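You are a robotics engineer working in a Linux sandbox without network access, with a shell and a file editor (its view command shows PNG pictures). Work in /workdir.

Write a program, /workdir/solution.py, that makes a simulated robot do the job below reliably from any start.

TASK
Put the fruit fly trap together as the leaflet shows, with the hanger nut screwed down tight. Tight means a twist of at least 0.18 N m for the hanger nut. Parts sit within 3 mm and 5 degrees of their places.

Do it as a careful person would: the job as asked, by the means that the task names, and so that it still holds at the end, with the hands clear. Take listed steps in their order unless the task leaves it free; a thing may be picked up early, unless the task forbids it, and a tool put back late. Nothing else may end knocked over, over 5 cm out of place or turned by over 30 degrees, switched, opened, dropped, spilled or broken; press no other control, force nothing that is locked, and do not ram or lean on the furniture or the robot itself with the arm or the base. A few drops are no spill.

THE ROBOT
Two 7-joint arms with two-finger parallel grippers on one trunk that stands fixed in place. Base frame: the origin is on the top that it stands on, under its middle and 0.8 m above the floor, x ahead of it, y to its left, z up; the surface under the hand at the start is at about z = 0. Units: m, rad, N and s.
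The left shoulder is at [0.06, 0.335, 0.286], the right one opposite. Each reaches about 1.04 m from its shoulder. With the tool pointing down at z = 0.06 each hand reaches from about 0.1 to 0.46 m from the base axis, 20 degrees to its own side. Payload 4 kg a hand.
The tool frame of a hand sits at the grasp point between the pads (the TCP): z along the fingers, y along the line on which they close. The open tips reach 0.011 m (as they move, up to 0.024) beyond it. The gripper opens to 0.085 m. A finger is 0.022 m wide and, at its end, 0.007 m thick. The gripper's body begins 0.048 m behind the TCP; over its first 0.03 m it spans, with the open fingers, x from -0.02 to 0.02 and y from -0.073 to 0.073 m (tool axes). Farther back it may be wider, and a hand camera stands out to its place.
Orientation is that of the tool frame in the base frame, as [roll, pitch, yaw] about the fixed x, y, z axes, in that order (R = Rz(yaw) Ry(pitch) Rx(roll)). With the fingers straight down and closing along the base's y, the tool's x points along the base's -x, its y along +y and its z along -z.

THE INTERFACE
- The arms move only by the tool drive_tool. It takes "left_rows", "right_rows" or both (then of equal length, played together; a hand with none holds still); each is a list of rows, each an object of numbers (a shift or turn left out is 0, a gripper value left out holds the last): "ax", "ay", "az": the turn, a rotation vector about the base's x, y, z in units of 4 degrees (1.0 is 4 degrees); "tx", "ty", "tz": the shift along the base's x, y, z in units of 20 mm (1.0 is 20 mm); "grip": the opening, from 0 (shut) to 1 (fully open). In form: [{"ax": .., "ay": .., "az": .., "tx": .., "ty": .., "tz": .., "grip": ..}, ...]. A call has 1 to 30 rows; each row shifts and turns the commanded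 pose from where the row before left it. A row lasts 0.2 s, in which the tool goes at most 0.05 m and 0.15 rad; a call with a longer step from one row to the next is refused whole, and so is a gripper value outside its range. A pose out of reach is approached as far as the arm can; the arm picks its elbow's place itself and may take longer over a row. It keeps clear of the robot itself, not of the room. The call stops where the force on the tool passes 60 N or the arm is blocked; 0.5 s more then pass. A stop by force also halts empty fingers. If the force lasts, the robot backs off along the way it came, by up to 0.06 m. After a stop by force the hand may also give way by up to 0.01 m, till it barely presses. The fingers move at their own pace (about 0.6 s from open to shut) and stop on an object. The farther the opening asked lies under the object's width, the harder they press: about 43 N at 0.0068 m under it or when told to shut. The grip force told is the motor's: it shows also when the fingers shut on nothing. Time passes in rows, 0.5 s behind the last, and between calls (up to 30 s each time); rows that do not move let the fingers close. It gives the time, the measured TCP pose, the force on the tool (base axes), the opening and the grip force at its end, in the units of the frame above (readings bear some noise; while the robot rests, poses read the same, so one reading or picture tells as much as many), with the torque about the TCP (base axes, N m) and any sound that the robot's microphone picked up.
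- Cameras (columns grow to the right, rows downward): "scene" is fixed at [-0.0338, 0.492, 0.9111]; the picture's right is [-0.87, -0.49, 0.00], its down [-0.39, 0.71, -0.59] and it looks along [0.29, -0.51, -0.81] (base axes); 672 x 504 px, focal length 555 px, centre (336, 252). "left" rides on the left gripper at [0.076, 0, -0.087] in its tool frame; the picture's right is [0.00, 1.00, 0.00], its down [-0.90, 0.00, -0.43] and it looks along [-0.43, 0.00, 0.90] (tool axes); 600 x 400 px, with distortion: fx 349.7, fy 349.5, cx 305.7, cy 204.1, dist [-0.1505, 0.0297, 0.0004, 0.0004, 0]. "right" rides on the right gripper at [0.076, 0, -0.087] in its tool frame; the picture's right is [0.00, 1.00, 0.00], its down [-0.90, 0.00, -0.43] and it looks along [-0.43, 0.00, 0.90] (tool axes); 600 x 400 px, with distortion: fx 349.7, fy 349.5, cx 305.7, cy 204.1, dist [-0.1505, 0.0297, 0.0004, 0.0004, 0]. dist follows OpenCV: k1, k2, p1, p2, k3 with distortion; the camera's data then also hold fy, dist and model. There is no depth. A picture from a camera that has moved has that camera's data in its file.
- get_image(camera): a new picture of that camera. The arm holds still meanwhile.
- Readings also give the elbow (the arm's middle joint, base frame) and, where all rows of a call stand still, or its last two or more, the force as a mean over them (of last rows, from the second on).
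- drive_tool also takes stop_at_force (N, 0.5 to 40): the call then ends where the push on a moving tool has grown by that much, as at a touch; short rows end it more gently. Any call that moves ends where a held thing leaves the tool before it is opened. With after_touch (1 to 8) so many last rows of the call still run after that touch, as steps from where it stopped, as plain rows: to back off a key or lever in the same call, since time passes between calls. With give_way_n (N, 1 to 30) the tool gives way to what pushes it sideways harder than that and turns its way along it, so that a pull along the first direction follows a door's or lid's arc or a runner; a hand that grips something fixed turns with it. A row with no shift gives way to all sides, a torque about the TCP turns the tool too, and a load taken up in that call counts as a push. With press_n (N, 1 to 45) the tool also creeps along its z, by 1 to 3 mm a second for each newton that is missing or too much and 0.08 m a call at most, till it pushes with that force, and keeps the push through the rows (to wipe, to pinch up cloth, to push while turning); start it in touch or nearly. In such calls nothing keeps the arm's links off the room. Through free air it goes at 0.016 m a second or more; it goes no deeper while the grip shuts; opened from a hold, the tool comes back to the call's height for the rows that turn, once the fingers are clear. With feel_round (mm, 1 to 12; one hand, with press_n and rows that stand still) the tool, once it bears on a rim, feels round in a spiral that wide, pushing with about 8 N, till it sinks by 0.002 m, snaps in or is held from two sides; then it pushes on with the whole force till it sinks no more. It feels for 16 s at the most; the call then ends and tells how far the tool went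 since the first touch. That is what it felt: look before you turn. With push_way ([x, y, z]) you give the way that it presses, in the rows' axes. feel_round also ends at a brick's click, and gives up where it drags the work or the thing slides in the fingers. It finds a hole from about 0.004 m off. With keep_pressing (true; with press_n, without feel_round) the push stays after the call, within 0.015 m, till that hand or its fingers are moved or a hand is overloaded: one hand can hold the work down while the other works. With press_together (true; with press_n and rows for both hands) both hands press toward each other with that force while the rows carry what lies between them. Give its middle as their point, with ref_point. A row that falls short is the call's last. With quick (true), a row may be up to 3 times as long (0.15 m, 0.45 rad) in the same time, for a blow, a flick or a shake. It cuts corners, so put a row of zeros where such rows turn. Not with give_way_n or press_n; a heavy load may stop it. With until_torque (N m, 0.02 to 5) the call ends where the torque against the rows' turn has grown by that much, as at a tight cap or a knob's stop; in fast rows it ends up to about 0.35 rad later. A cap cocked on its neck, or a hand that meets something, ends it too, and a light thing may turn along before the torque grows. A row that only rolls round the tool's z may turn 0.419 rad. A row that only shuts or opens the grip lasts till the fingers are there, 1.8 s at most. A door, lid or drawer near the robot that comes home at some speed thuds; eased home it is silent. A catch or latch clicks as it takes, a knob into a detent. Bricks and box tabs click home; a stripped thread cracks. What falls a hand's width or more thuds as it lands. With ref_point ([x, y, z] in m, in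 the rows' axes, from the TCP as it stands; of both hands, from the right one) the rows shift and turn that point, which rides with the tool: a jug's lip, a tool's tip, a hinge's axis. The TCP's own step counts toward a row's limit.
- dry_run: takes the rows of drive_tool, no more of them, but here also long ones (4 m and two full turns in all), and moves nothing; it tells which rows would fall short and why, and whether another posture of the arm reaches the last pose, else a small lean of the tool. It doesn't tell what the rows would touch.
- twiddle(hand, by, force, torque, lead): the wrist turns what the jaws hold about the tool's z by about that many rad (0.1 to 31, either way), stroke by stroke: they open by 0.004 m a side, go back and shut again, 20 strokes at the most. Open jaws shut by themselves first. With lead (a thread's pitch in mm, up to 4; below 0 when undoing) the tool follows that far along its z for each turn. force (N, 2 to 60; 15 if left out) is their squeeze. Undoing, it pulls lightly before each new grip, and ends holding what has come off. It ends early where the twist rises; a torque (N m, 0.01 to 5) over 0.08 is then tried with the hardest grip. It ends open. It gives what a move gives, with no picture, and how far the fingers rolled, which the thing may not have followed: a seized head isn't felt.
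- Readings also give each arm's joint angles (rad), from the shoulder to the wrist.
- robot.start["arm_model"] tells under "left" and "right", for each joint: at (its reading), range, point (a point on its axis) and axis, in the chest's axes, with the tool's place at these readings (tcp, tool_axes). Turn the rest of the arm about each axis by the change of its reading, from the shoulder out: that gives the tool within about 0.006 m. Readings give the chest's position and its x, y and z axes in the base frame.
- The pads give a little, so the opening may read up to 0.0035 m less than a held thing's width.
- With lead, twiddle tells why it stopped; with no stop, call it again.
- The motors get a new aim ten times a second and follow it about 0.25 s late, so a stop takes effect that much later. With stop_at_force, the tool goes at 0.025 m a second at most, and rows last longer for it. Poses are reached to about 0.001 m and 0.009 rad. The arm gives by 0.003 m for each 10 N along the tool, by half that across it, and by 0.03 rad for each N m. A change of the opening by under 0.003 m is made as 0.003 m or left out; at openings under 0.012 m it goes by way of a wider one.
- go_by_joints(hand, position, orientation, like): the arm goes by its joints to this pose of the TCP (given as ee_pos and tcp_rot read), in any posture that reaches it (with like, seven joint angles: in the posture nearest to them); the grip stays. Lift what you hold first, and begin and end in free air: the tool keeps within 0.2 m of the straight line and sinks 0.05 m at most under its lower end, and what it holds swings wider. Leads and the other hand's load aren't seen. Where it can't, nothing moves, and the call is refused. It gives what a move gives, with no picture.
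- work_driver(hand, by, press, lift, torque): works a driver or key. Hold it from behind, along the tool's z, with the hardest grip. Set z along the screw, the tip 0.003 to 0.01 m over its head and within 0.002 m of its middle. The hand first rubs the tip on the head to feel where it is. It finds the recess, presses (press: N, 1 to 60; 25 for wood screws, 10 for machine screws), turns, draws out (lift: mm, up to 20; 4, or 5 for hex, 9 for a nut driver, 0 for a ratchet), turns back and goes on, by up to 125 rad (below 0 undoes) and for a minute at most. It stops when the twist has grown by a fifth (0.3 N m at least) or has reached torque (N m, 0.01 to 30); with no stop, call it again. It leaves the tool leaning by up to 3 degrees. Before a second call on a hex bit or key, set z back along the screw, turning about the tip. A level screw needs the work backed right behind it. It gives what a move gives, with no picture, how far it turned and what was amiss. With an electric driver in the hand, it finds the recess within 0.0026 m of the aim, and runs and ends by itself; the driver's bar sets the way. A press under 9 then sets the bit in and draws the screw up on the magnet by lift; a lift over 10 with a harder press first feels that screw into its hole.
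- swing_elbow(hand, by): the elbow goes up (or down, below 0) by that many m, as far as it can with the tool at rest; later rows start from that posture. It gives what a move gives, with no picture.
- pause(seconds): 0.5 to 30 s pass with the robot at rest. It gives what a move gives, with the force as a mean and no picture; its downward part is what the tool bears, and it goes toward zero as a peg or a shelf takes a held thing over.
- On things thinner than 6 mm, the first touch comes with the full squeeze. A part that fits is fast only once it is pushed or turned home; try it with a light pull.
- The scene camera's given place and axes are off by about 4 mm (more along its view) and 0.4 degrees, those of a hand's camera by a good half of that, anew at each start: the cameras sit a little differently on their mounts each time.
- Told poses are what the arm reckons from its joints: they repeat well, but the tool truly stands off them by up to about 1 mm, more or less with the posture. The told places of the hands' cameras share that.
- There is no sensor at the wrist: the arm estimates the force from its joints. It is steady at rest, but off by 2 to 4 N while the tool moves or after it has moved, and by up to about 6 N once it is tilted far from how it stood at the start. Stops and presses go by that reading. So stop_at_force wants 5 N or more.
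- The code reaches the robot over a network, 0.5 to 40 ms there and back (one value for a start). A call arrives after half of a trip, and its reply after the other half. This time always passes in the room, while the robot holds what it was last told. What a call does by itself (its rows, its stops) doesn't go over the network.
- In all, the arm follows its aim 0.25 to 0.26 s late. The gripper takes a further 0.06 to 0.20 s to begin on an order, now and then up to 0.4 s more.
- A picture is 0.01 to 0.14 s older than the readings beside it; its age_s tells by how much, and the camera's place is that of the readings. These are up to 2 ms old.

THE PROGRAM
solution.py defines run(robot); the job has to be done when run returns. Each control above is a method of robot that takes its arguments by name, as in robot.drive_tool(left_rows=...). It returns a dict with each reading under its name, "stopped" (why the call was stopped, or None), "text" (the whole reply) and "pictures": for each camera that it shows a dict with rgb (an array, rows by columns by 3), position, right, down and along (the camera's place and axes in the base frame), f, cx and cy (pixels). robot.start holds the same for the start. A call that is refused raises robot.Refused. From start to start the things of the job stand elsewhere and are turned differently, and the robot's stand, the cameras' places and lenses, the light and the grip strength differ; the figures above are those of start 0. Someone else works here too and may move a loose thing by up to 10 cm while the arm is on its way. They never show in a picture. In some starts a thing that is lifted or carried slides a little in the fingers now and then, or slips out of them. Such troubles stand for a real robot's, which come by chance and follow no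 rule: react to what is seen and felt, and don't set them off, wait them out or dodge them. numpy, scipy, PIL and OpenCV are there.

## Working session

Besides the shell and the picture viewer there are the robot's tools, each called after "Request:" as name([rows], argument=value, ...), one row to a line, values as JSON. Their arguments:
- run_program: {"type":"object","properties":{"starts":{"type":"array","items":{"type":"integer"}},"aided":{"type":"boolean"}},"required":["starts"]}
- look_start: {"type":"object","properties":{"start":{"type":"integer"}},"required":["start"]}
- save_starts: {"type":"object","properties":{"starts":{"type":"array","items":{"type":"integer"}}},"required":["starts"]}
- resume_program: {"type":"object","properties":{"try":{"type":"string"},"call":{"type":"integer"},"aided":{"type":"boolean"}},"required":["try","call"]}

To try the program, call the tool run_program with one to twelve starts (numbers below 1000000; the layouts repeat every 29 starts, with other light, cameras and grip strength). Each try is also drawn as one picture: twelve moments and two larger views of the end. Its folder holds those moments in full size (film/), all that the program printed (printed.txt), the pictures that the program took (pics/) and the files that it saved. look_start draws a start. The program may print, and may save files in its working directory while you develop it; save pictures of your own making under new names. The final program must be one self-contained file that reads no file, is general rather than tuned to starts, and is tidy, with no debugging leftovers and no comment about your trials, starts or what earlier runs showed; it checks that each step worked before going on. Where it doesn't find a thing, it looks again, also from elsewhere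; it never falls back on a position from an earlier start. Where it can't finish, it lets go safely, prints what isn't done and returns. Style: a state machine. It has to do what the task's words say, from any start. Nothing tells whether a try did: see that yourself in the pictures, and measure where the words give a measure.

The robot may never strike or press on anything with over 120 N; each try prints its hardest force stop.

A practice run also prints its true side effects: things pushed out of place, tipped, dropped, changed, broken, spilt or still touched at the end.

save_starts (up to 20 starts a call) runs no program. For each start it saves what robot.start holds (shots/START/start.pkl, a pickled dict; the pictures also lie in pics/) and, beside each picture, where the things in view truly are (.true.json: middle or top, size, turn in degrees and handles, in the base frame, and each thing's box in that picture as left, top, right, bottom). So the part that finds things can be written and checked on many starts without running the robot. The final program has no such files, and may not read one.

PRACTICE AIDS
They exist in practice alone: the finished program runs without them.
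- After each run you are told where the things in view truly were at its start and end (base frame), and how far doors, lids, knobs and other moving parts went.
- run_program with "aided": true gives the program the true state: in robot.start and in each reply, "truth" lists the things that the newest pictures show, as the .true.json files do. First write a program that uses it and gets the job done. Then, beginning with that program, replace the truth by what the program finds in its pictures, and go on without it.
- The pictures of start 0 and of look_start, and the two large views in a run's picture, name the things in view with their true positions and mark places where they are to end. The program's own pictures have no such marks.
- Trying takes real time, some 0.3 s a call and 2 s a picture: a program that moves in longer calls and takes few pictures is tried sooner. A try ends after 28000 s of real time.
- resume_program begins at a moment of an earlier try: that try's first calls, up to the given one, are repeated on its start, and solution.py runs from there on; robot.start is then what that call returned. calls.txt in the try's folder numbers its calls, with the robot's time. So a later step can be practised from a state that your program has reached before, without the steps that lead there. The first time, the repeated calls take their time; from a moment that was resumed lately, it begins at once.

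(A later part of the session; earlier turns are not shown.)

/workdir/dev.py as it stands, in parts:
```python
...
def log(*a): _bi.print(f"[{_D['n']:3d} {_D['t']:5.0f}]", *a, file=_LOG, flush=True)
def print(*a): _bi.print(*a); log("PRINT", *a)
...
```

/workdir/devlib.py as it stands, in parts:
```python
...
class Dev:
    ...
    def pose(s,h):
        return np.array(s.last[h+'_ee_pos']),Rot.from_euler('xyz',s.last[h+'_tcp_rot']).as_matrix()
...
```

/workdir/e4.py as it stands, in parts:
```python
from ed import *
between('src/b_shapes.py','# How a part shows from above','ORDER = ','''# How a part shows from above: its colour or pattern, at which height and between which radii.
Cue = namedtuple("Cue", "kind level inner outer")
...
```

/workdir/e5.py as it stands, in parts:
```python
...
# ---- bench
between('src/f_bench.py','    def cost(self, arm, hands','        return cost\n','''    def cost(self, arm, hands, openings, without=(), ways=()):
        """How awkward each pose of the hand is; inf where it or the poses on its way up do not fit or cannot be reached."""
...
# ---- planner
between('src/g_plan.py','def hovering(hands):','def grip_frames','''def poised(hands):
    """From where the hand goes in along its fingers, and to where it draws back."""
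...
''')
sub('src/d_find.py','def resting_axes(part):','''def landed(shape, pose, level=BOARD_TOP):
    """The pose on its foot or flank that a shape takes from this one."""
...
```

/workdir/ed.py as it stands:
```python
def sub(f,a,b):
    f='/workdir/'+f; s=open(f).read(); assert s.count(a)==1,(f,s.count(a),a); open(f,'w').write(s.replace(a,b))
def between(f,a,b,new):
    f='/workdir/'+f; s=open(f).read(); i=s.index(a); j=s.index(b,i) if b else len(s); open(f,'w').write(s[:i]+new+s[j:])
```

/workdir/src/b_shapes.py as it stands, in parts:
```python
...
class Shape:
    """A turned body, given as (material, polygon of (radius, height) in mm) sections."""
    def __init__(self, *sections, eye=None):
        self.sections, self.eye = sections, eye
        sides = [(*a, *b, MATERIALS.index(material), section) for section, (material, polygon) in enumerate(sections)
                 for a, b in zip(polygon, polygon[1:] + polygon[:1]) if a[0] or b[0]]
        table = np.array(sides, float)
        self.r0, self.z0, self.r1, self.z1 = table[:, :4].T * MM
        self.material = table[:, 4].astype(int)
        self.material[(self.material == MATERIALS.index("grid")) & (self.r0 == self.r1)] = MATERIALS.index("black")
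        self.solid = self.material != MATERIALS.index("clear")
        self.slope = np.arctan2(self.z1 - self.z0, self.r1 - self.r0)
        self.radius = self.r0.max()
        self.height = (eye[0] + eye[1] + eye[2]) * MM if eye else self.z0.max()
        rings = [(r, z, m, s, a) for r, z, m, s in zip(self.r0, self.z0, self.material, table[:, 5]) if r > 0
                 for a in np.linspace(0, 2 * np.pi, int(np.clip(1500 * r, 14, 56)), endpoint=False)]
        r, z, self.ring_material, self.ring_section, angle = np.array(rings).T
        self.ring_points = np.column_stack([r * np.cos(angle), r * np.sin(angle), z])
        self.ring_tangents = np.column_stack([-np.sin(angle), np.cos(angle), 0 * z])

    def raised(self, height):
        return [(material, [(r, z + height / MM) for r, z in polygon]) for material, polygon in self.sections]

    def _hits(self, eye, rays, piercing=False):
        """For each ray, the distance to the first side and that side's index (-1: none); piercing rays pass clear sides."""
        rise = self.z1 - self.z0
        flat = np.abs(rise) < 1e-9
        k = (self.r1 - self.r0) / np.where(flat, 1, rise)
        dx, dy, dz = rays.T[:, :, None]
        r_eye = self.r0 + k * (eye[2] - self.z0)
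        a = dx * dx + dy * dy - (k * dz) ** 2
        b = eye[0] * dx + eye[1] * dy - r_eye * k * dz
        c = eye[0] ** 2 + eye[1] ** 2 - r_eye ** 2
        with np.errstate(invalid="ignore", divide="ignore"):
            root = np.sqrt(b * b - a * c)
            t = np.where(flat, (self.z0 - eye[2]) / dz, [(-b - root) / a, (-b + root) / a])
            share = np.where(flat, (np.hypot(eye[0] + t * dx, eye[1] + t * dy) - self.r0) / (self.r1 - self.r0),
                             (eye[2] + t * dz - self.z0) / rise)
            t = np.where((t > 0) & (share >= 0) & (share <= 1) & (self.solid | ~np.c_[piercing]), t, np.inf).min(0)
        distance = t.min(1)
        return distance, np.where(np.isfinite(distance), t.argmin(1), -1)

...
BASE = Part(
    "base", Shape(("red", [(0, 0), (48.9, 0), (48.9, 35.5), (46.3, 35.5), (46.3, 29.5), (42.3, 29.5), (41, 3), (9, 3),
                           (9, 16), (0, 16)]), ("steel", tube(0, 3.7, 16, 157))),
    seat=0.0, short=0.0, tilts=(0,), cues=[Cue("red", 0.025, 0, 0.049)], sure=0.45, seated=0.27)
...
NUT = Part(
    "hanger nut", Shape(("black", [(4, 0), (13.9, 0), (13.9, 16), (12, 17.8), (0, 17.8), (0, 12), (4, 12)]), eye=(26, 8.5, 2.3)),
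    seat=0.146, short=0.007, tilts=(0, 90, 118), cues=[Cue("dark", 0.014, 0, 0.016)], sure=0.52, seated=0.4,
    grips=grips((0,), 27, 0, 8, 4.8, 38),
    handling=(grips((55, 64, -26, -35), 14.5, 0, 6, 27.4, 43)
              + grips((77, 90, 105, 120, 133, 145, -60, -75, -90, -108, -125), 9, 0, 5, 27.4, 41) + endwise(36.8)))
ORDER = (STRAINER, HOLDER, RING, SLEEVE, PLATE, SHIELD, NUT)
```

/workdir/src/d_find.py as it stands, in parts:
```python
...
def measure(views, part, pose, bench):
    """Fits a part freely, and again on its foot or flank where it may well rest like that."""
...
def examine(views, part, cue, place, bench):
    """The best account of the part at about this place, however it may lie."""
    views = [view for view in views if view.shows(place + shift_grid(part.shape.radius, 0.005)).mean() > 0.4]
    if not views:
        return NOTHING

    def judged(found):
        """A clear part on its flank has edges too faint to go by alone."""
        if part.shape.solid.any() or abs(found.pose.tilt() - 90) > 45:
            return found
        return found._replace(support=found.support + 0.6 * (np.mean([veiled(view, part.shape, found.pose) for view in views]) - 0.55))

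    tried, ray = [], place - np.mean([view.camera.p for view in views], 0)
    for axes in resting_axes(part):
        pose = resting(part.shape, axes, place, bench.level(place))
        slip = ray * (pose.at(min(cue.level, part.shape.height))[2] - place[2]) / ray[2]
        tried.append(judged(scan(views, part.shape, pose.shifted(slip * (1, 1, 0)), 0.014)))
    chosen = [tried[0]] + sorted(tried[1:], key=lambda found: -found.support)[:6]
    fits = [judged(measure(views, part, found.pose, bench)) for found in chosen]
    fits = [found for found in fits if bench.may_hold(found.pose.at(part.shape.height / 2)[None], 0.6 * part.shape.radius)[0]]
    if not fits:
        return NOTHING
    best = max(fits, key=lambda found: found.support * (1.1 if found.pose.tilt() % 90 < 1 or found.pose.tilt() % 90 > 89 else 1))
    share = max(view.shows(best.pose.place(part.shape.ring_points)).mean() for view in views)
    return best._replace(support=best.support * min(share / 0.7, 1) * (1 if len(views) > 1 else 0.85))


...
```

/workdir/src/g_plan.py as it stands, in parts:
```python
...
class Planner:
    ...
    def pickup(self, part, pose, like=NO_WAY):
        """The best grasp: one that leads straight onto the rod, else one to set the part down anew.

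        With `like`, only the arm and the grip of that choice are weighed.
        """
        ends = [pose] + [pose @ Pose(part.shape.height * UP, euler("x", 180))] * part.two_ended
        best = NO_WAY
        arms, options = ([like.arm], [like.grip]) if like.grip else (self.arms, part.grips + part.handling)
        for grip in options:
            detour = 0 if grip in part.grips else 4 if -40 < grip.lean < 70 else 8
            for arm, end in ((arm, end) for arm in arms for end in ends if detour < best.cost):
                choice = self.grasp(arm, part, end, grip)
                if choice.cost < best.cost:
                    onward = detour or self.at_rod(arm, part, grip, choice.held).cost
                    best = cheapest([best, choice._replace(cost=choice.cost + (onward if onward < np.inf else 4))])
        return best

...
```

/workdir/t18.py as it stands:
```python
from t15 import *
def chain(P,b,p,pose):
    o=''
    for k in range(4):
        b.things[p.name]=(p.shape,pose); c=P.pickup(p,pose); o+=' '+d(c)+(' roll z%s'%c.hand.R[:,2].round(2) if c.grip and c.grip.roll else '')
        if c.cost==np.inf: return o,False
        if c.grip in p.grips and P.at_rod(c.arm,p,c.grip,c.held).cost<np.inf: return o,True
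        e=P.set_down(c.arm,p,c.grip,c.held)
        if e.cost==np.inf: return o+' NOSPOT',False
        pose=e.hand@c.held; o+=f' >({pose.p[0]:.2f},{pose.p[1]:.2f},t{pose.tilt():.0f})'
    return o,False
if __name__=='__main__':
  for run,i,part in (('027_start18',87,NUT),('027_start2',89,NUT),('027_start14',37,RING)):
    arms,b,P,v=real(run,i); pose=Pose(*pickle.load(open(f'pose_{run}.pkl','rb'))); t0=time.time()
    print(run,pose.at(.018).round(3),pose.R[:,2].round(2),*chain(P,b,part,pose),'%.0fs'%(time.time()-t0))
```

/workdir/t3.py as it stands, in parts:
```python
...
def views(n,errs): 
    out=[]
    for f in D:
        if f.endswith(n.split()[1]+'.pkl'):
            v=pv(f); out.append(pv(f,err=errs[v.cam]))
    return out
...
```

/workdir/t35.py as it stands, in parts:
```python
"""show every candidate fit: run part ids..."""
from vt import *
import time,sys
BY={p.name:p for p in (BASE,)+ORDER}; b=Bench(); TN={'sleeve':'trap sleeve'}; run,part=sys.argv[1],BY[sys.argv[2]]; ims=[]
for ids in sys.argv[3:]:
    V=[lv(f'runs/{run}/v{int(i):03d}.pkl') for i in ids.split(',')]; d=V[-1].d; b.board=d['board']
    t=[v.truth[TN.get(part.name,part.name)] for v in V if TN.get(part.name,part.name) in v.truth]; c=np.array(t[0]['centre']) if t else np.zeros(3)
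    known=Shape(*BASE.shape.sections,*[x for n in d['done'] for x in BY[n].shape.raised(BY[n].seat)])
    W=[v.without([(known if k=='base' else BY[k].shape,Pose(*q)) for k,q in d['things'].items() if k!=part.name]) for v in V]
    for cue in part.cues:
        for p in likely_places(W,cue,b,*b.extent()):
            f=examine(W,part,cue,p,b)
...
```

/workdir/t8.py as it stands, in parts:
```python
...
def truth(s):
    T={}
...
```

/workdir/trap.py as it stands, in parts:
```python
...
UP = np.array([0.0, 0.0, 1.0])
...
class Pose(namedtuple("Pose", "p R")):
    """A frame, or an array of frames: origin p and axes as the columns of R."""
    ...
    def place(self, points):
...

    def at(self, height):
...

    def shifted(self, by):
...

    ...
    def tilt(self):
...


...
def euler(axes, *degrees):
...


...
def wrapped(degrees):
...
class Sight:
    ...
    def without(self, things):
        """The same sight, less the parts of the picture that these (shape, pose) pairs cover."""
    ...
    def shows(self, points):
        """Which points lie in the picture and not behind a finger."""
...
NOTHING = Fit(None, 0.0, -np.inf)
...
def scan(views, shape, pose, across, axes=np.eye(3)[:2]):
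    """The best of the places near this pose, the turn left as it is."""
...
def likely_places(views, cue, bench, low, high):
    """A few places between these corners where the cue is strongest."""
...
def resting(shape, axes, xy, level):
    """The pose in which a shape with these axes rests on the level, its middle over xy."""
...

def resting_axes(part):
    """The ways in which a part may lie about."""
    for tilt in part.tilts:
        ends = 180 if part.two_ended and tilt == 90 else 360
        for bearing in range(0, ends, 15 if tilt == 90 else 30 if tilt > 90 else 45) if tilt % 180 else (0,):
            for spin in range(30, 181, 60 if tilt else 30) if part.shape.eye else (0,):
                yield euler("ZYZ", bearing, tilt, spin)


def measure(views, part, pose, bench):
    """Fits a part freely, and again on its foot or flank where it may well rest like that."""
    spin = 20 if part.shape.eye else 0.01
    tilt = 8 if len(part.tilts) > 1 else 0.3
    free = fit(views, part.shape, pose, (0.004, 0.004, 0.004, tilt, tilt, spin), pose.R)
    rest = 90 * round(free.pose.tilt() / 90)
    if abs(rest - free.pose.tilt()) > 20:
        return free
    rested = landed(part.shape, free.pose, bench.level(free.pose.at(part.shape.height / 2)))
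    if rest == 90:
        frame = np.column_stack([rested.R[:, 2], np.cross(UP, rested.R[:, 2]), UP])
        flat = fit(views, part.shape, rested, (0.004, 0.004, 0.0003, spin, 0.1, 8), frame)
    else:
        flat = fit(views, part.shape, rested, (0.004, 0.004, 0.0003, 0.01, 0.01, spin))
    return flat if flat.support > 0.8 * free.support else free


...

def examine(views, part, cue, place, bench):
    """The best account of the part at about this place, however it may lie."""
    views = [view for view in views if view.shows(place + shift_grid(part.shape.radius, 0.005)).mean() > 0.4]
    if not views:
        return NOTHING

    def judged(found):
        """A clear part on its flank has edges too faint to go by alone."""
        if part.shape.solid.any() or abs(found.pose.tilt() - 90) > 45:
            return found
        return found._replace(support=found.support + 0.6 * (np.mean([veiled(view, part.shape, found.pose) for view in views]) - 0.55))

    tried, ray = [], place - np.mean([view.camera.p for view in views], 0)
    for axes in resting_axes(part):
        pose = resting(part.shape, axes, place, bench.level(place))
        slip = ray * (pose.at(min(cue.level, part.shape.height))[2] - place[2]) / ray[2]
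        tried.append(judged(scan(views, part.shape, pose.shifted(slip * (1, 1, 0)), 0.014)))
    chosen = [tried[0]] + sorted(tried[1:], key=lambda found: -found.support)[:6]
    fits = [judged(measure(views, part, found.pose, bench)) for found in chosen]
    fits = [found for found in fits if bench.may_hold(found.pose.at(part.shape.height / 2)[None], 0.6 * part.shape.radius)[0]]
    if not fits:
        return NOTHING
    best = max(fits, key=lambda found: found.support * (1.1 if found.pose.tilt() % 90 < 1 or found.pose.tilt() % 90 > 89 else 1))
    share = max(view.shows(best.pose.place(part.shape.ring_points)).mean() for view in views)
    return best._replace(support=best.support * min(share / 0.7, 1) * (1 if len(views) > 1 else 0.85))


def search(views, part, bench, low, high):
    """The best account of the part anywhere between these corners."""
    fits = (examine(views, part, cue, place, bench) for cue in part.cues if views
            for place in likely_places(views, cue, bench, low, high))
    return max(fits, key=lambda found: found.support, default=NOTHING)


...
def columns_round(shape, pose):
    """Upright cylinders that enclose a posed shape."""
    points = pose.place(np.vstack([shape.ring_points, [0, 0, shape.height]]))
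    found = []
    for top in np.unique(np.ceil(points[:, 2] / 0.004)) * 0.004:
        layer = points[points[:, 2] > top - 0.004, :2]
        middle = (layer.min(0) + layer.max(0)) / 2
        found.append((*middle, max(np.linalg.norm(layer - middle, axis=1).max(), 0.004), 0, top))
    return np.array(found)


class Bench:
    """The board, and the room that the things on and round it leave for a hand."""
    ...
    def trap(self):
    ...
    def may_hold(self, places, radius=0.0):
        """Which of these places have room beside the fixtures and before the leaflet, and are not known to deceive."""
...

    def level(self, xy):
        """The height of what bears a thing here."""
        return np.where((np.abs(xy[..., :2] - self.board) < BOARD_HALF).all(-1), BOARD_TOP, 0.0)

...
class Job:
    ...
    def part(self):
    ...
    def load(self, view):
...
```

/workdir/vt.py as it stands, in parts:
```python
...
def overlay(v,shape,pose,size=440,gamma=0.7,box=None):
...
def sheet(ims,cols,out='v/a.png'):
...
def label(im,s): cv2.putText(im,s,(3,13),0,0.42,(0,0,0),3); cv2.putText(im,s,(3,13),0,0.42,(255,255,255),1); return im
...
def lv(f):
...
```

```bash
cd /workdir && export OMP_NUM_THREADS=1 && cat o1.txt; grep -n "holder" mk/7/log.txt | sed -n 1,40p | cut -c1-200
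```

```text
28:[ 52    99]   search [12, 13] lure holder sup 0.81 [180.8, -306.5, 19.9] t142 ERR [-0.2, -0.5, -1.1] tilt 142/38
38:[ 60   112]   search [14, 15] lure holder sup 0.86 [179.8, -307.5, 18.5] t38 ERR [-1.2, -1.5, -2.5] tilt 38/38
76:[ 90   170] STATE approach lure holder right 37 cost 0.6 cpu 28 real 27 board [285.3, 55.8]
84:[102   200]   search [22, 23] lure holder sup 0.86 [180.6, -306.1, 20.3] t38 ERR [-0.4, -0.1, -0.7] tilt 38/38
85:[102   200] STATE grasp lure holder left -35 cost 6.1 cpu 30 real 30 board 
89:[107   208]   fit grasp [24] lure holder sup 0.89 [186.9, -306.1, 12.6] d [0.1, -0.0, 0.2] t37.9 ERR [-0.3, -0.1, -0.5] tilt 38/38 
92:[109   210] PRINT lure holder, grasp: the left arm was stopped: stopped: left the tool
93:[109   210] STATE recover lure holder left -35 cost 6.1 cpu 30 real 30 board 
95:[113   215] STATE approach lure holder left -35 cost 6.1 cpu 30 real 30 board [285.3, 55.8]
96:[113   215] STATE locate lure holder left -35 cost 6.1 cpu 30 real 30 board 
98:[116   218]   search [25] lure holder sup 0.69 [184.3, -287.2, 9.9] t0 ERR [-0.2, -0.1, -0.1] tilt 0/0
99:[116   218] STATE approach lure holder left  cost 0.6 cpu 31 real 31 board [285.3, 55.8]
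103:[123   234]   search [26, 27] lure holder sup 0.83 [184.4, -287.1, 10.0] t0 ERR [-0.0, -0.0, -0.0] tilt 0/0
104:[123   234] PRINT lure holder, approach: neither hand has room to take it
105:[123   234] STATE recover lure holder left  cost 1.9 cpu 32 real 32 board 
107:[125   236] STATE locate lure holder left  cost 1.9 cpu 32 real 32 board 
121:[157   302] PRINT lure holder, locate: the lure holder is not to be seen
122:[157   302] STATE recover lure holder right  cost 0.2 cpu 34 real 34 board 
124:[159   304] STATE inspect lure holder right  cost 0.2 cpu 34 real 34 board 
130:[164   310] PRINT lure holder, inspect: it is not on the trap
131:[164   310] STATE recover lure holder right  cost 0.2 cpu 36 real 36 board 
132:[165   310] STATE approach lure holder right  cost 0.2 cpu 36 real 36 board [285.3, 55.8]
133:[165   310] STATE locate lure holder right  cost 0.2 cpu 36 real 36 board 
136:[171   317]   search [39, 40] lure holder sup 0.69 [184.3, -287.6, 9.9] t0 ERR [-0.2, -0.6, -0.1] tilt 0/0
137:[171   317] STATE approach lure holder right  cost 0.0 cpu 37 real 37 board [285.3, 55.8]
140:[177   324]   search [41, 42] lure holder sup 0.82 [184.4, -287.1, 9.9] t0 ERR [-0.0, -0.1, -0.1] tilt 0/0
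141:[177   324] PRINT lure holder, approach: neither hand has room to take it
142:[177   324] STATE recover lure holder right  cost 0.3 cpu 38 real 38 board 
143:[178   325] STATE locate lure holder right  cost 0.3 cpu 38 real 38 board 
157:[210   392] PRINT lure holder, locate: the lure holder is not to be seen
158:[210   392] STATE recover lure holder left  cost 0.7 cpu 41 real 41 board 
159:[211   393] STATE inspect lure holder left  cost 0.7 cpu 41 real 41 board 
165:[216   397] PRINT lure holder, inspect: it is not on the trap
166:[216   397] STATE recover lure holder left  cost 0.7 cpu 42 real 42 board 
167:[217   398] STATE approach lure holder left  cost 0.7 cpu 42 real 42 board [285.3, 55.8]
168:[217   398] STATE locate lure holder left  cost 0.7 cpu 42 real 42 board 
177:[238   435]   search [59] lure holder sup 0.72 [184.2, -287.2, 9.9] t0 ERR [-0.3, -0.2, -0.1] tilt 0/0
178:[238   435] STATE approach lure holder right  cost 0.3 cpu 44 real 44 board [285.3, 55.8]
181:[244   442]   search [60, 61] lure holder sup 0.82 [184.4, -287.0, 10.0] t0 ERR [-0.1, 0.1, -0.0] tilt 0/0
182:[244   442] PRINT lure holder, approach: neither hand has room to take it
```

```bash
cd /workdir && export OMP_NUM_THREADS=1 && cat o1.txt; tail -3 mk/18/log.txt | cut -c1-200; grep "PRINT" mk/18/log.txt | cut -c1-150; dmesg 2>/dev/null | tail -2; python t34.py holder:0:30 disc:0:15 disc:144:8
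```

```text
[501   933]    drive l {'stop_at_force': 12}  [194.2, 402.3, 144.8] h30 F [0, 0, 0] Tz -0.11 op 0.085 
[502   934]    drive l  grip [194.2, 402.3, 144.8] h30 F [0, 0, 0] Tz 0.02 op 0.085 
[506   937]   search [105, 106] hanger nut sup 0.59 [147.6, 385.2, 28.8] t90 ERR [-17.9, -10.3, -0.1] tilt 90/90
[ 90   193] PRINT strainer disc: in place
[129   254] PRINT lure holder: in place
[166   312] PRINT lure ring: in place
[202   361] PRINT sleeve: in place
[240   416] PRINT entry plate: in place
[277   465] PRINT rain shield: in place
[292   488] PRINT hanger nut, grasp: the right arm was stopped: stopped: left the tool
[363   630] PRINT hanger nut, approach: it does not keep its place
[407   725] PRINT hanger nut, approach: it does not keep its place
[459   848] PRINT hanger nut, approach: it does not keep its place
lure holder 0 ok 30/30 steps [29  1]
strainer disc 0 ok 15/15 steps [15]
   13 [0.115 0.134] rel [-0.17  0.13] [ 0.1  -0.58 -0.81] room 34  NONE
   14 [ 0.325 -0.197] rel [ 0.04 -0.25] [ 0.51  0.29 -0.81] room 29  NONE
   19 [ 0.293 -0.117] rel [ 0.06 -0.17] [ 0.13  0.57 -0.81] room 8  NONE
   16 [0.087 0.228] rel [-0.2   0.17] [ 0.51 -0.29 -0.81] room 13  NONE
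   17 [ 0.082 -0.134] rel [-0.2  -0.19] [-0.52  0.28 -0.81] room 58  NONE
   18 [0.286 0.19 ] rel [0.05 0.13] [-0.38  0.45 -0.81] room 9  NONE
strainer disc 144 ok 2/8 steps [0 2]
```

```bash
cd /workdir && export OMP_NUM_THREADS=1 && grep -n "search\|STATE" mk/18/log.txt | tail -42 | head -26 | cut -c1-170; python - <<'E'
from vt import *
import re
L=[l for l in open('mk/18/log.txt') if 'search' in l and 'hanger' in l][-8:-4]
ims=[]
for l in L:
    for i in re.search(r'search \[([\d, ]+)\]',l).group(1).split(','):
        v=lv(f'mk/18/v{int(i):03d}.pkl'); ims.append(label(overlay(v,NUT.shape,Pose(*v.d['things']['hanger nut']),300),i))
sheet(ims,4)
E
```

```text
323:[337   572]   search [72, 73] hanger nut sup 0.64 [165.4, 395.5, 28.6] t90 ERR [-0.1, -0.0, -0.3] tilt 90/90
330:[350   601]   search [74, 75] hanger nut sup 0.63 [147.5, 385.2, 28.7] t90 ERR [-17.9, -10.4, -0.2] tilt 90/90
337:[363   630]   search [76, 77] hanger nut sup 0.63 [165.4, 395.5, 28.5] t90 ERR [-0.1, -0.1, -0.4] tilt 90/90
339:[363   630] STATE recover hanger nut right -90 cost 11.0 cpu 78 real 78 board 
340:[365   632] STATE locate hanger nut right -90 cost 11.0 cpu 78 real 78 board 
342:[368   641]   search [78] hanger nut sup 0.72 [165.9, 395.7, 28.9] t90 ERR [0.4, 0.1, -0.0] tilt 90/90
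343:[368   641] STATE approach hanger nut right  cost 0.6 cpu 79 real 79 board [235.3, 54.7]
350:[380   666]   search [79, 80] hanger nut sup 0.65 [147.5, 385.1, 28.6] t90 ERR [-18.0, -10.4, -0.3] tilt 90/90
354:[389   685]   search [81, 82] hanger nut sup 0.82 [165.6, 395.5, 28.8] t90 ERR [0.1, -0.0, -0.1] tilt 90/90
358:[398   705]   search [83, 84] hanger nut sup 0.60 [147.6, 385.2, 28.7] t90 ERR [-17.9, -10.4, -0.2] tilt 90/90
362:[407   725]   search [85, 86] hanger nut sup 0.83 [165.6, 395.5, 28.8] t90 ERR [0.1, -0.0, -0.1] tilt 90/90
364:[407   725] STATE recover hanger nut left 120 cost 12.2 cpu 88 real 88 board 
365:[409   727] STATE locate hanger nut left 120 cost 12.2 cpu 88 real 88 board 
367:[412   744]   search [87] hanger nut sup 0.78 [165.4, 395.5, 28.8] t90 ERR [-0.1, -0.0, -0.1] tilt 90/90
368:[412   744] STATE approach hanger nut left  cost 1.1 cpu 89 real 89 board [235.3, 54.7]
372:[420   761]   search [88, 89] hanger nut sup 0.63 [147.6, 385.0, 28.8] t90 ERR [-17.9, -10.5, -0.1] tilt 90/90
379:[433   790]   search [90, 91] hanger nut sup 0.62 [165.4, 395.5, 28.6] t90 ERR [-0.1, -0.0, -0.3] tilt 90/90
386:[446   819]   search [92, 93] hanger nut sup 0.62 [147.5, 385.3, 28.7] t90 ERR [-17.9, -10.3, -0.2] tilt 90/90
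393:[459   848]   search [94, 95] hanger nut sup 0.60 [165.4, 395.5, 28.5] t90 ERR [-0.1, 0.0, -0.4] tilt 90/90
395:[459   848] STATE recover hanger nut right -90 cost 14.1 cpu 99 real 99 board 
396:[461   851] STATE locate hanger nut right -90 cost 14.1 cpu 99 real 99 board 
405:[480   884]   search [100] hanger nut sup 0.66 [165.5, 396.0, 28.9] t90 ERR [0.0, 0.5, -0.0] tilt 90/90
406:[480   884] STATE approach hanger nut left  cost 0.4 cpu 100 real 100 board [235.3, 54.7]
410:[488   897]   search [101, 102] hanger nut sup 0.65 [147.5, 385.0, 28.6] t90 ERR [-18.0, -10.5, -0.3] tilt 90/90
414:[497   917]   search [103, 104] hanger nut sup 0.82 [165.6, 395.5, 28.8] t90 ERR [0.1, -0.0, -0.1] tilt 90/90
418:[506   937]   search [105, 106] hanger nut sup 0.59 [147.6, 385.2, 28.8] t90 ERR [-17.9, -10.3, -0.1] tilt 90/90
```

View /workdir/v/a.png

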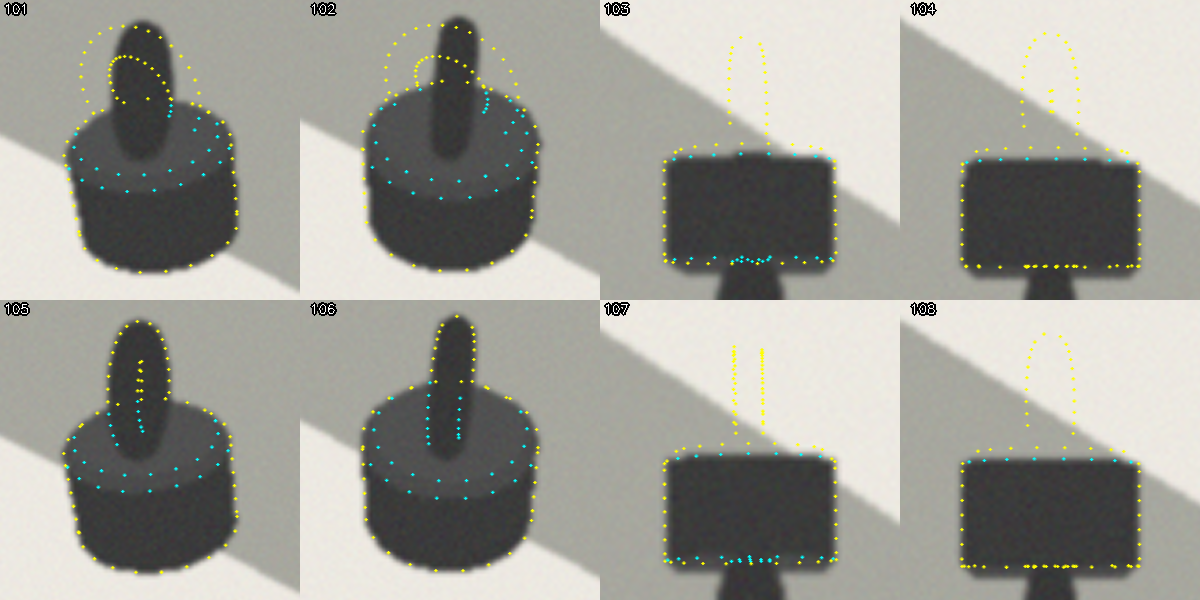

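```bash
cd /workdir && export OMP_NUM_THREADS=1 && python - <<'E'
from ed import *
sub('src/d_find.py','''    fits = [found for found in fits if bench.may_hold''','''    leader = max(fits, key=lambda found: found.support).pose
    variants = [leader @ Pose(np.zeros(3), euler("z", spin)) for spin in ((60, 120) if part.shape.eye else ())]
    variants += [] if part.two_ended else [part.shape.reversed(pose) for pose in variants + [leader]]
    fits += [judged(measure(views, part, pose, bench)) for pose in variants]
    fits = [found for found in fits if bench.may_hold''')
sub('src/b_shapes.py','''    def _hits(self''','''    def reversed(self, pose):
        """The pose in which the turned body takes the same room, end for end."""
        return pose @ Pose(self.z0.max() * UP, euler("x", 180))

    def _hits(self''')
sub('src/g_plan.py','''[pose] + [pose @ Pose(part.shape.height * UP, euler("x", 180))] * part.two_ended''','''[pose] + [part.shape.reversed(pose)] * part.two_ended''')
E
sh build.sh; sed -i "s#f'runs/{run}/v#f'{run if \"/\" in run else \"runs/\"+run}/v#" t31.py t35.py; python t31.py mk/18 "hanger nut" 74,75 79,80 83,84 88,89 101,102 105,106 | cut -c1-200
cat > t38.py <<'E'
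"""regression: rerun every logged approach search on real views. usage: glob k n"""
from vt import *
import sys,re,time
BY={p.name:p for p in (BASE,)+ORDER}; TN={'sleeve':'trap sleeve'}; b=Bench()
for r in sorted(glob.glob('runs/'+sys.argv[1]))[int(sys.argv[2])::int(sys.argv[3])]:
    o=r[5:]+':'; seen=set()
    for l in open(r+'/log.txt'):
        m=re.search(r'search \[([\d, ]+)\] (.*) sup ([\d.]+)',l)
        if not m or m.group(2)=='base': continue
        ids=tuple(map(int,m.group(1).split(','))); part=BY[m.group(2)]; d=pickle.load(open(f'{r}/v{ids[-1]:03d}.pkl','rb'))
        if d['part']!=part.name or d['state'] not in ('approach',) or part.name not in d['things'] or (len(sys.argv)>4 and part.name.split()[-1] not in sys.argv[4:]): continue
        V=[lv(f'{r}/v{i:03d}.pkl') for i in ids]; b.board=d['board']; t=[v.truth[TN.get(part.name,part.name)] for v in V if TN.get(part.name,part.name) in v.truth]
        known=Shape(*BASE.shape.sections,*[x for n in d['done'] for x in BY[n].shape.raised(BY[n].seat)])
        W=[v.without([(known if k=='base' else BY[k].shape,Pose(*q)) for k,q in d['things'].items() if k!=part.name]) for v in V]; last=d['things'][part.name][0]
        f=search(W,part,b,last[:2]-.13,last[:2]+.13)
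        e=np.linalg.norm(f.pose.at(part.shape.height/2)-t[-1]['centre'])*1e3 if t and f.pose else -1
        o+=' %s %.2f/%s%s'%(part.name.split()[-1][:3],f.support,m.group(3)[1:],'' if 0<=e<2.5 else ' E%.0f%s'%(e,list(ids)))
    print(o,flush=True)
E
python t38.py '030_*' 0 2 > o1.txt & python t38.py '030_*' 1 2 > o2.txt; wait; cat o1.txt o2.txt
```

```text
74,75  dark (11: 0.77 t90 e0) 2s
79,80  dark (11: 0.65 t90 e21) 2s
83,84  dark (11: 0.77 t90 e0) 2s
88,89  dark (11: 0.78 t90 e0) 2s
101,102  dark (11: 0.77 t90 e0) 2s
105,106  dark (11: 0.78 t90 e0) 2s
030_start10: dis 0.41/.41 hol 0.67/.67 hol 0.61/.61 hol 0.68/.68 rin 0.63/.63 sle 0.46/.46 pla 0.75/.75 shi 0.46/.46 nut 0.75/.75 E3[67, 68] nut 0.66/.74 nut 0.70/.70
030_start12: dis 0.42/.42 hol 0.61/.61 rin 0.54/.54 rin 0.48/.48 rin 0.62/.62 sle 0.55/.55 pla 0.78/.78 shi 0.59/.59 nut 0.75/.75 nut 0.51/.55 nut 0.65/.65
030_start15: dis 0.49/.49 hol 0.79/.79 rin 0.58/.58 sle 0.62/.62 pla 0.84/.84 shi 0.53/.53 nut 0.65/.72 nut 0.77/.77
030_start18: dis 0.46/.46 hol 0.73/.73 hol 0.43/.43 hol 0.46/.46 rin 0.73/.73 sle 0.48/.48 pla 0.72/.72 shi 0.42/.42 shi 0.44/.44
030_start2: dis 0.60/.60 hol 0.67/.67 rin 0.53/.53 sle 0.55/.55 pla 0.83/.83 shi 0.56/.56 nut 0.38/.59 E97[62, 63] nut 0.75/.75 nut 0.59/.59
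030_start5: dis 0.43/.43 hol 0.46/.46 hol 0.51/.51 rin 0.46/.46 rin 0.56/.56 rin 0.71/.71 rin 0.76/.76 sle 0.62/.62 pla 0.80/.80 shi 0.58/.58
030_start11: dis 0.44/.44 hol 0.56/.56 rin 0.50/.50 sle 0.53/.53 pla 0.73/.64 E12[46, 47] shi 0.55/.55 nut 0.49/.56 nut 0.64/.63 nut 0.73/.73
030_start13: dis 0.46/.46 hol 0.77/.77 rin 0.64/.64 rin 0.74/.74 rin 0.63/.63 sle 0.64/.64 pla 0.84/.84 shi 0.54/.54 nut 0.69/.69 nut 0.58/.61 nut 0.74/.74 nut 0.63/.43 E3[95, 96] nut 0.72/.45 nut 0.27/.37 E471[110, 111] nut 0.38/.44 E531[112, 113]
030_start17: dis 0.44/.44 hol 0.61/.61 rin 0.69/.69 sle 0.51/.51
030_start19: dis 0.51/.51 hol 0.55/.56 rin 0.74/.74 sle 0.56/.56 pla 0.71/.71 shi 0.52/.52 nut 0.55/.56 nut 0.56/.48 nut 0.58/.58
030_start4: dis 0.54/.54 hol 0.67/.67 rin 0.71/.71 sle 0.54/.54 pla 0.82/.82 shi 0.50/.50 nut 0.36/.41 E22[62, 63] nut 0.58/.59 nut 0.70/.70
030_start9: dis 0.41/.41 hol 0.67/.67 rin 0.70/.70 sle 0.60/.60 pla 0.82/.82 shi 0.51/.51 nut 0.74/.71 nut 0.70/.68 E20[67, 68]
```

```bash
cd /workdir && export OMP_NUM_THREADS=1 && cat > t39.py <<'E'
"""overlay the search result: run:part:ids ..."""
from vt import *
import sys
BY={p.name:p for p in (BASE,)+ORDER}; SHORT={p.name.split()[-1]:p for p in ORDER}; TN={'sleeve':'trap sleeve'}; b=Bench(); ims=[]
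for a in sys.argv[1:]:
    r,p,ids=a.split(':'); part=SHORT[p]; V=[lv(f'runs/{r}/v{int(i):03d}.pkl') for i in ids.split(',')]; d=V[-1].d; b.board=d['board']
    t=[v.truth[TN.get(part.name,part.name)] for v in V if TN.get(part.name,part.name) in v.truth]; c=np.array(t[-1]['centre'])
    known=Shape(*BASE.shape.sections,*[x for n in d['done'] for x in BY[n].shape.raised(BY[n].seat)])
    W=[v.without([(known if k=='base' else BY[k].shape,Pose(*q)) for k,q in d['things'].items() if k!=part.name]) for v in V]
    f=search(W,part,b,c[:2]-.06,c[:2]+.06); print(a,[(x['centre'],x['tilt']) for x in t],f.pose and f.pose.at(part.shape.height/2).round(3),'%.2f'%f.support)
    for w in W: ims.append(label(overlay(w,part.shape,f.pose or Pose(c-part.shape.height/2*UP,np.eye(3)),220),'%s %.2f t%.0f'%(a[4:],f.support,f.pose.tilt() if f.pose else -1)))
sheet(ims,6)
E
python t39.py 030_start9:nut:67,68 030_start11:plate:46,47 030_start2:nut:62,63 030_start4:nut:62,63 030_start10:nut:67,68 030_start13:nut:95,96
```

```text
030_start9:nut:67,68 [([0.238, -0.095, 0.034], 0), ([0.238, -0.095, 0.034], 0)] [ 0.239 -0.096  0.014] 0.69
030_start11:plate:46,47 [([0.241, 0.02, 0.031], 0), ([0.241, 0.02, 0.031], 0)] [0.241 0.02  0.019] 0.74
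030_start2:nut:62,63 [([0.192, 0.471, 0.014], 90), ([0.192, 0.471, 0.014], 90)] [0.265 0.421 0.016] 0.27
030_start4:nut:62,63 [([0.342, 0.41, 0.029], 90), ([0.342, 0.41, 0.029], 90)] [0.353 0.403 0.019] 0.36
030_start10:nut:67,68 [([0.218, 0.486, 0.029], 90), ([0.218, 0.486, 0.029], 90)] [0.221 0.487 0.029] 0.75
030_start13:nut:95,96 [([0.215, -0.176, 0.026], 118), ([0.215, -0.176, 0.026], 118)] [ 0.217 -0.176  0.026] 0.63
```

View /workdir/v/a.png

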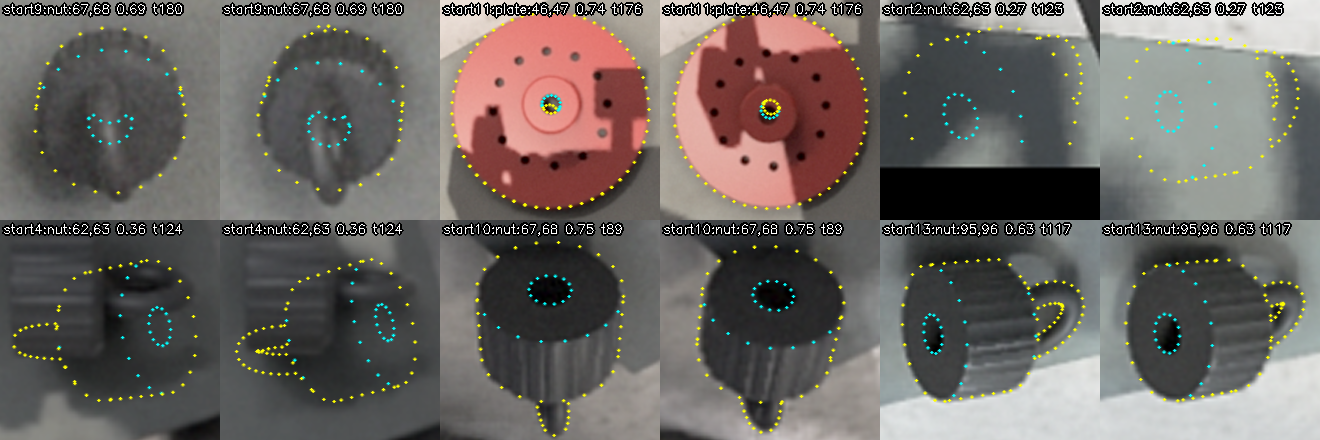

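```bash
cd /workdir && export OMP_NUM_THREADS=1 && python - <<'E'
from ed import *
between('src/d_find.py','def resting_axes(part):','def measure(','''def resting_axes(part, tilt):
    """The ways in which a part may lie about at this tilt."""
    ends = 180 if part.two_ended and tilt == 90 else 360
    bearings = range(0, ends, 15 if tilt == 90 else 30 if tilt > 90 else 45) if tilt % 180 else (0,)
    spins = range(30, 181, 60 if tilt else 30) if part.shape.eye else (0,)
    return [euler("ZYZ", bearing, tilt, spin) for bearing in bearings for spin in spins]


''')
between('src/d_find.py','    tried, ray = [], place','    share = max(view.shows(best','''    def scanned(axes):
        pose, ray = resting(shape, axes, place, bench.level(place)), place - np.mean([view.camera.p for view in views], 0)
        slip = ray * (pose.at(min(cue.level, shape.height))[2] - place[2]) / ray[2]
        return judged(scan(views, shape, pose.shifted(slip * (1, 1, 0)), 0.014))

    def best_from(poses, *fits):
        fits = [*fits, *(judged(measure(views, part, pose, bench)) for pose in poses)]
        return max((found for found in fits if bench.may_bear(shape, found.pose)), default=NOTHING,
                   key=lambda found: found.support * (1.1 if abs(wrapped(4 * found.pose.tilt())) < 4 else 1))

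    starts = []
    for tilt in part.tilts:
        tried = sorted(map(scanned, resting_axes(part, tilt)), key=lambda found: -found.support)
        starts += [found.pose for found in tried[:2 + len(tried) // 10]]
    best = best_from(starts)
    if best is NOTHING:
        return best
    alike = [best.pose @ Pose(np.zeros(3), euler("z", spin)) for spin in ((0, 60, 120) if shape.eye else (0,))]
    best = best_from(alike + [shape.reversed(pose) for pose in alike if 20 < pose.tilt() < 160], best)
''')
s=open('src/d_find.py').read()
a=s.index('def examine('); b=s.index('def search(')
e=s[a:b].replace('part.shape','shape').replace('''    views = [view for view in views if view.shows(place''','''    shape = part.shape
    views = [view for view in views if view.shows(place''')
open('src/d_find.py','w').write(s[:a]+e+s[b:])
sub('src/b_shapes.py',"        self.ring_tangents = np","        self.bulk = np.vstack([self.ring_points, self.height * UP])\n        self.ring_tangents = np")
sub('src/f_bench.py',"pose.place(np.vstack([shape.ring_points, [0, 0, shape.height]]))","pose.place(shape.bulk)")
sub('src/f_bench.py',"    def level(self, xy):",'''    def may_bear(self, shape, pose):
        """Whether a shape could be in this pose: not in a fixture, and not sunk into the board or the bench."""
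        points = pose.place(shape.bulk)
        return (self.may_hold(pose.at(shape.height / 2)[None], 0.6 * shape.radius)[0]
                and points[:, 2].min() > self.level(points).min() - 0.007)

    def level(self, xy):''')
E
sh build.sh; sed -n '/^def examine/,/^def search/p' trap.py;  python t31.py mk/18 "hanger nut" 74,75 79,80 83,84 | cut -c1-200; python t38.py '030_*' 0 2 > o1.txt & python t38.py '030_*' 1 2 > o2.txt; wait; cat o1.txt o2.txt
```

```text
def examine(views, part, cue, place, bench):
    """The best account of the part at about this place, however it may lie."""
    shape = part.shape
    views = [view for view in views if view.shows(place + shift_grid(shape.radius, 0.005)).mean() > 0.4]
    if not views:
        return NOTHING

    def judged(found):
        """A clear part on its flank has edges too faint to go by alone."""
        if shape.solid.any() or abs(found.pose.tilt() - 90) > 45:
            return found
        return found._replace(support=found.support + 0.6 * (np.mean([veiled(view, shape, found.pose) for view in views]) - 0.55))

    def scanned(axes):
        pose, ray = resting(shape, axes, place, bench.level(place)), place - np.mean([view.camera.p for view in views], 0)
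        slip = ray * (pose.at(min(cue.level, shape.height))[2] - place[2]) / ray[2]
        return judged(scan(views, shape, pose.shifted(slip * (1, 1, 0)), 0.014))

    def best_from(poses, *fits):
        fits = [*fits, *(judged(measure(views, part, pose, bench)) for pose in poses)]
        return max((found for found in fits if bench.may_bear(shape, found.pose)), default=NOTHING,
                   key=lambda found: found.support * (1.1 if abs(wrapped(4 * found.pose.tilt())) < 4 else 1))

    starts = []
    for tilt in part.tilts:
        tried = sorted(map(scanned, resting_axes(part, tilt)), key=lambda found: -found.support)
        starts += [found.pose for found in tried[:2 + len(tried) // 10]]
    best = best_from(starts)
    if best is NOTHING:
        return best
    alike = [best.pose @ Pose(np.zeros(3), euler("z", spin)) for spin in ((0, 60, 120) if shape.eye else (0,))]
    best = best_from(alike + [shape.reversed(pose) for pose in alike if 20 < pose.tilt() < 160], best)
    share = max(view.shows(best.pose.place(shape.ring_points)).mean() for view in views)
    return best._replace(support=best.support * min(share / 0.7, 1) * (1 if len(views) > 1 else 0.85))


def search(views, part, bench, low, high):
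74,75  dark (11: 0.77 t90 e0) 3s
79,80  dark (11: 0.78 t90 e0) 3s
83,84  dark (11: 0.77 t90 e0) 3s
030_start10: dis 0.41/.41 hol 0.67/.67 hol 0.61/.61 hol 0.68/.68 rin 0.63/.63 sle 0.46/.46 pla 0.75/.75 shi 0.46/.46 nut 0.75/.75 E3[67, 68] nut 0.66/.74 nut 0.70/.70
030_start12: dis 0.42/.42 hol 0.61/.61 rin 0.54/.54 rin 0.48/.48 rin 0.62/.62 sle 0.55/.55 pla 0.78/.78 shi 0.59/.59 nut 0.75/.75 nut 0.51/.55 nut 0.64/.65
030_start15: dis 0.48/.49 hol 0.80/.79 rin 0.58/.58 sle 0.62/.62 pla 0.84/.84 shi 0.53/.53 nut 0.65/.72 nut 0.77/.77
030_start18: dis 0.46/.46 hol 0.73/.73 hol 0.43/.43 hol 0.46/.46 rin 0.73/.73 sle 0.48/.48 pla 0.72/.72 shi 0.42/.42 shi 0.44/.44
030_start2: dis 0.60/.60 hol 0.67/.67 rin 0.53/.53 sle 0.55/.55 pla 0.83/.83 shi 0.55/.56 nut 0.38/.59 E100[62, 63] nut 0.75/.75 nut 0.59/.59
030_start5: dis 0.43/.43 hol 0.46/.46 hol 0.51/.51 rin 0.46/.46 rin 0.56/.56 rin 0.70/.71 rin 0.76/.76 sle 0.62/.62 pla 0.80/.80 shi 0.58/.58
030_start11: dis 0.44/.44 hol 0.56/.56 rin 0.50/.50 sle 0.53/.53 pla 0.64/.64 shi 0.55/.55 nut 0.50/.56 nut 0.65/.63 nut 0.73/.73
030_start13: dis 0.45/.46 hol 0.77/.77 rin 0.64/.64 rin 0.74/.74 rin 0.64/.63 sle 0.64/.64 pla 0.84/.84 shi 0.53/.54 nut 0.69/.69 nut 0.59/.61 nut 0.74/.74 nut 0.63/.43 E3[95, 96] nut 0.72/.45 nut 0.30/.37 E487[110, 111] nut 0.40/.44 E531[112, 113]
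030_start17: dis 0.44/.44 hol 0.61/.61 rin 0.69/.69 sle 0.51/.51
030_start19: dis 0.51/.51 hol 0.55/.56 rin 0.74/.74 sle 0.57/.56 pla 0.71/.71 shi 0.52/.52 nut 0.57/.56 nut 0.56/.48 nut 0.58/.58
030_start4: dis 0.54/.54 hol 0.67/.67 rin 0.71/.71 sle 0.54/.54 pla 0.82/.82 shi 0.50/.50 nut 0.37/.41 E44[62, 63] nut 0.58/.59 nut 0.70/.70
030_start9: dis 0.41/.41 hol 0.67/.67 rin 0.70/.70 sle 0.60/.60 pla 0.82/.82 shi 0.50/.51 nut 0.75/.71 nut 0.68/.68
```

```bash
cd /workdir && export OMP_NUM_THREADS=1 && grep "search.*hanger" runs/030_start15/log.txt runs/030_start2/log.txt | tail -12 | cut -c1-160; cat > t40.py <<'E'
from vt import *
import trap,sys
b=Bench(); r=sys.argv[1]; V=[lv(f'runs/{r}/v{int(i):03d}.pkl') for i in sys.argv[2].split(',')]; d=V[-1].d; b.board=d['board']; c=np.array(V[0].truth['hanger nut']['centre']); print(c,b.board)
m=trap.measure
def mm(views,part,pose,bench):
    f=m(views,part,pose,bench); print('   %d t%.0f -> %.2f t%.0f e%.0f'%(len(views),pose.tilt(),f.support,f.pose.tilt(),np.linalg.norm(f.pose.at(.0184)-c)*1e3),b.may_bear(part.shape,f.pose),end=''); return f
trap.measure=mm
for p in likely_places(V,NUT.cues[0],b,c[:2]-.13,c[:2]+.13):
    print('\nplace',p.round(3))
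    if np.linalg.norm(p-c)<.03: f=examine(V,NUT,NUT.cues[0],p,b); print('\n',f.support,[v.shows(f.pose.place(NUT.shape.ring_points)).mean() for v in V])
E
python t40.py 030_start2 62,63; python t40.py 030_start15 62,63
```

```text
runs/030_start15/log.txt:[ 51   113]   search [12, 13] hanger nut sup 0.43 [170.5, -222.2, 13.1] t82 ERR [-170.5, -380.2, -15.9] tilt 82/90
runs/030_start15/log.txt:[169   357]   search [38, 39] hanger nut sup 0.73 [340.9, 158.6, 28.8] t90 ERR [-0.1, 0.6, -0.2] tilt 90/90
runs/030_start15/log.txt:[202   416]   search [46, 47] hanger nut sup 0.89 [343.4, 159.3, 28.7] t90 ERR [-0.6, 0.3, -0.3] tilt 90/90
runs/030_start15/log.txt:[273   533]   search [62, 63] hanger nut sup 0.72 [343.1, 160.0, 28.4] t90 ERR [-0.9, 1.0, -0.6] tilt 90/90
runs/030_start15/log.txt:[301   594]   search [67, 68] hanger nut sup 0.77 [289.1, 156.4, 33.1] t0 ERR [0.1, 0.4, -0.9] tilt 0/0
runs/030_start2/log.txt:[ 51   103]   search [6, 7] hanger nut sup 0.70 [191.8, 470.8, 13.9] t90 ERR [-0.2, -0.2, -0.1] tilt 90/90
runs/030_start2/log.txt:[ 51   103]   search [12, 13] hanger nut sup 0.40 [113.0, -299.0, 13.8] t90 ERR [-79.0, -770.0, -0.2] tilt 90/90
runs/030_start2/log.txt:[238   489]   search [54, 55] hanger nut sup 0.48 [207.4, 489.8, 13.9] t90 ERR [15.4, 18.8, -0.1] tilt 90/90
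runs/030_start2/log.txt:[274   551]   search [62, 63] hanger nut sup 0.59 [192.2, 469.4, 14.0] t90 ERR [0.2, -1.6, -0.0] tilt 90/90
runs/030_start2/log.txt:[289   580]   search [66] hanger nut sup 0.72 [259.5, 194.8, 28.9] t90 ERR [1.5, -0.2, -0.1] tilt 90/90
runs/030_start2/log.txt:[297   596]   search [67, 68] hanger nut sup 0.75 [258.8, 194.7, 28.2] t90 ERR [0.8, -0.3, -0.8] tilt 90/90
runs/030_start2/log.txt:[326   659]   search [72, 73] hanger nut sup 0.59 [258.2, 204.1, 33.3] t0 ERR [1.2, -0.9, -0.7] tilt 0/0
[0.192 0.471 0.014] [0.2845212  0.05509169]

place [0.285 0.391 0.029]

place [0.187 0.472 0.029]
   2 t0 -> 0.43 t0 e10 False   2 t0 -> 0.45 t0 e9 False   2 t90 -> 0.52 t90 e17 False   2 t90 -> 0.46 t89 e2 False   2 t90 -> 0.37 t90 e11 False   2 t90 -> 0.57 t90 e2 False   2 t90 -> 0.44 t90 e7 False   2 t90 -> 0.43 t90 e7 False   2 t90 -> 0.51 t90 e20 False   2 t90 -> 0.44 t90 e8 False   2 t90 -> 0.47 t90 e5 False   2 t118 -> 0.49 t116 e15 False   2 t118 -> 0.47 t117 e11 False   2 t118 -> 0.44 t121 e10 False   2 t118 -> 0.43 t120 e13 False   2 t118 -> 0.47 t118 e8 False[0.344 0.159 0.029] [0.29036046 0.00595569]

place [0.35  0.16  0.029]
   2 t0 -> 0.31 t0 e21 True   2 t0 -> 0.34 t0 e11 True   2 t90 -> 0.65 t90 e2 True   2 t90 -> 0.55 t90 e2 True   2 t90 -> 0.61 t90 e1 True   2 t90 -> 0.55 t90 e2 True   2 t90 -> 0.34 t90 e17 True   2 t90 -> 0.30 t90 e23 True   2 t90 -> 0.59 t90 e1 True   2 t90 -> 0.37 t90 e7 True   2 t90 -> 0.51 t90 e2 True   2 t118 -> 0.47 t116 e15 True   2 t118 -> 0.49 t114 e16 True   2 t118 -> 0.48 t112 e17 True   2 t118 -> 0.39 t113 e14 True   2 t118 -> 0.43 t111 e5 True   2 t90 -> 0.65 t90 e2 True   2 t90 -> 0.61 t90 e2 True   2 t90 -> 0.55 t90 e2 True   2 t90 -> 0.51 t90 e19 True   2 t90 -> 0.43 t90 e19 True   2 t90 -> 0.42 t90 e19 True
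 0.6547276416920149 [np.float64(1.0), np.float64(1.0)]

place [0.309 0.05  0.029]

place [0.377 0.067 0.029]Traceback (most recent call last):
  File "/workdir/t40.py", line 10, in <module>
    if np.linalg.norm(p-c)<.03: f=examine(V,NUT,NUT.cues[0],p,b); print('\n',f.support,[v.shows(f.pose.place(NUT.shape.ring_points)).mean() for v in V])
                                                                                                ^^^^^^^^^^^^
AttributeError: 'NoneType' object has no attribute 'place'
```

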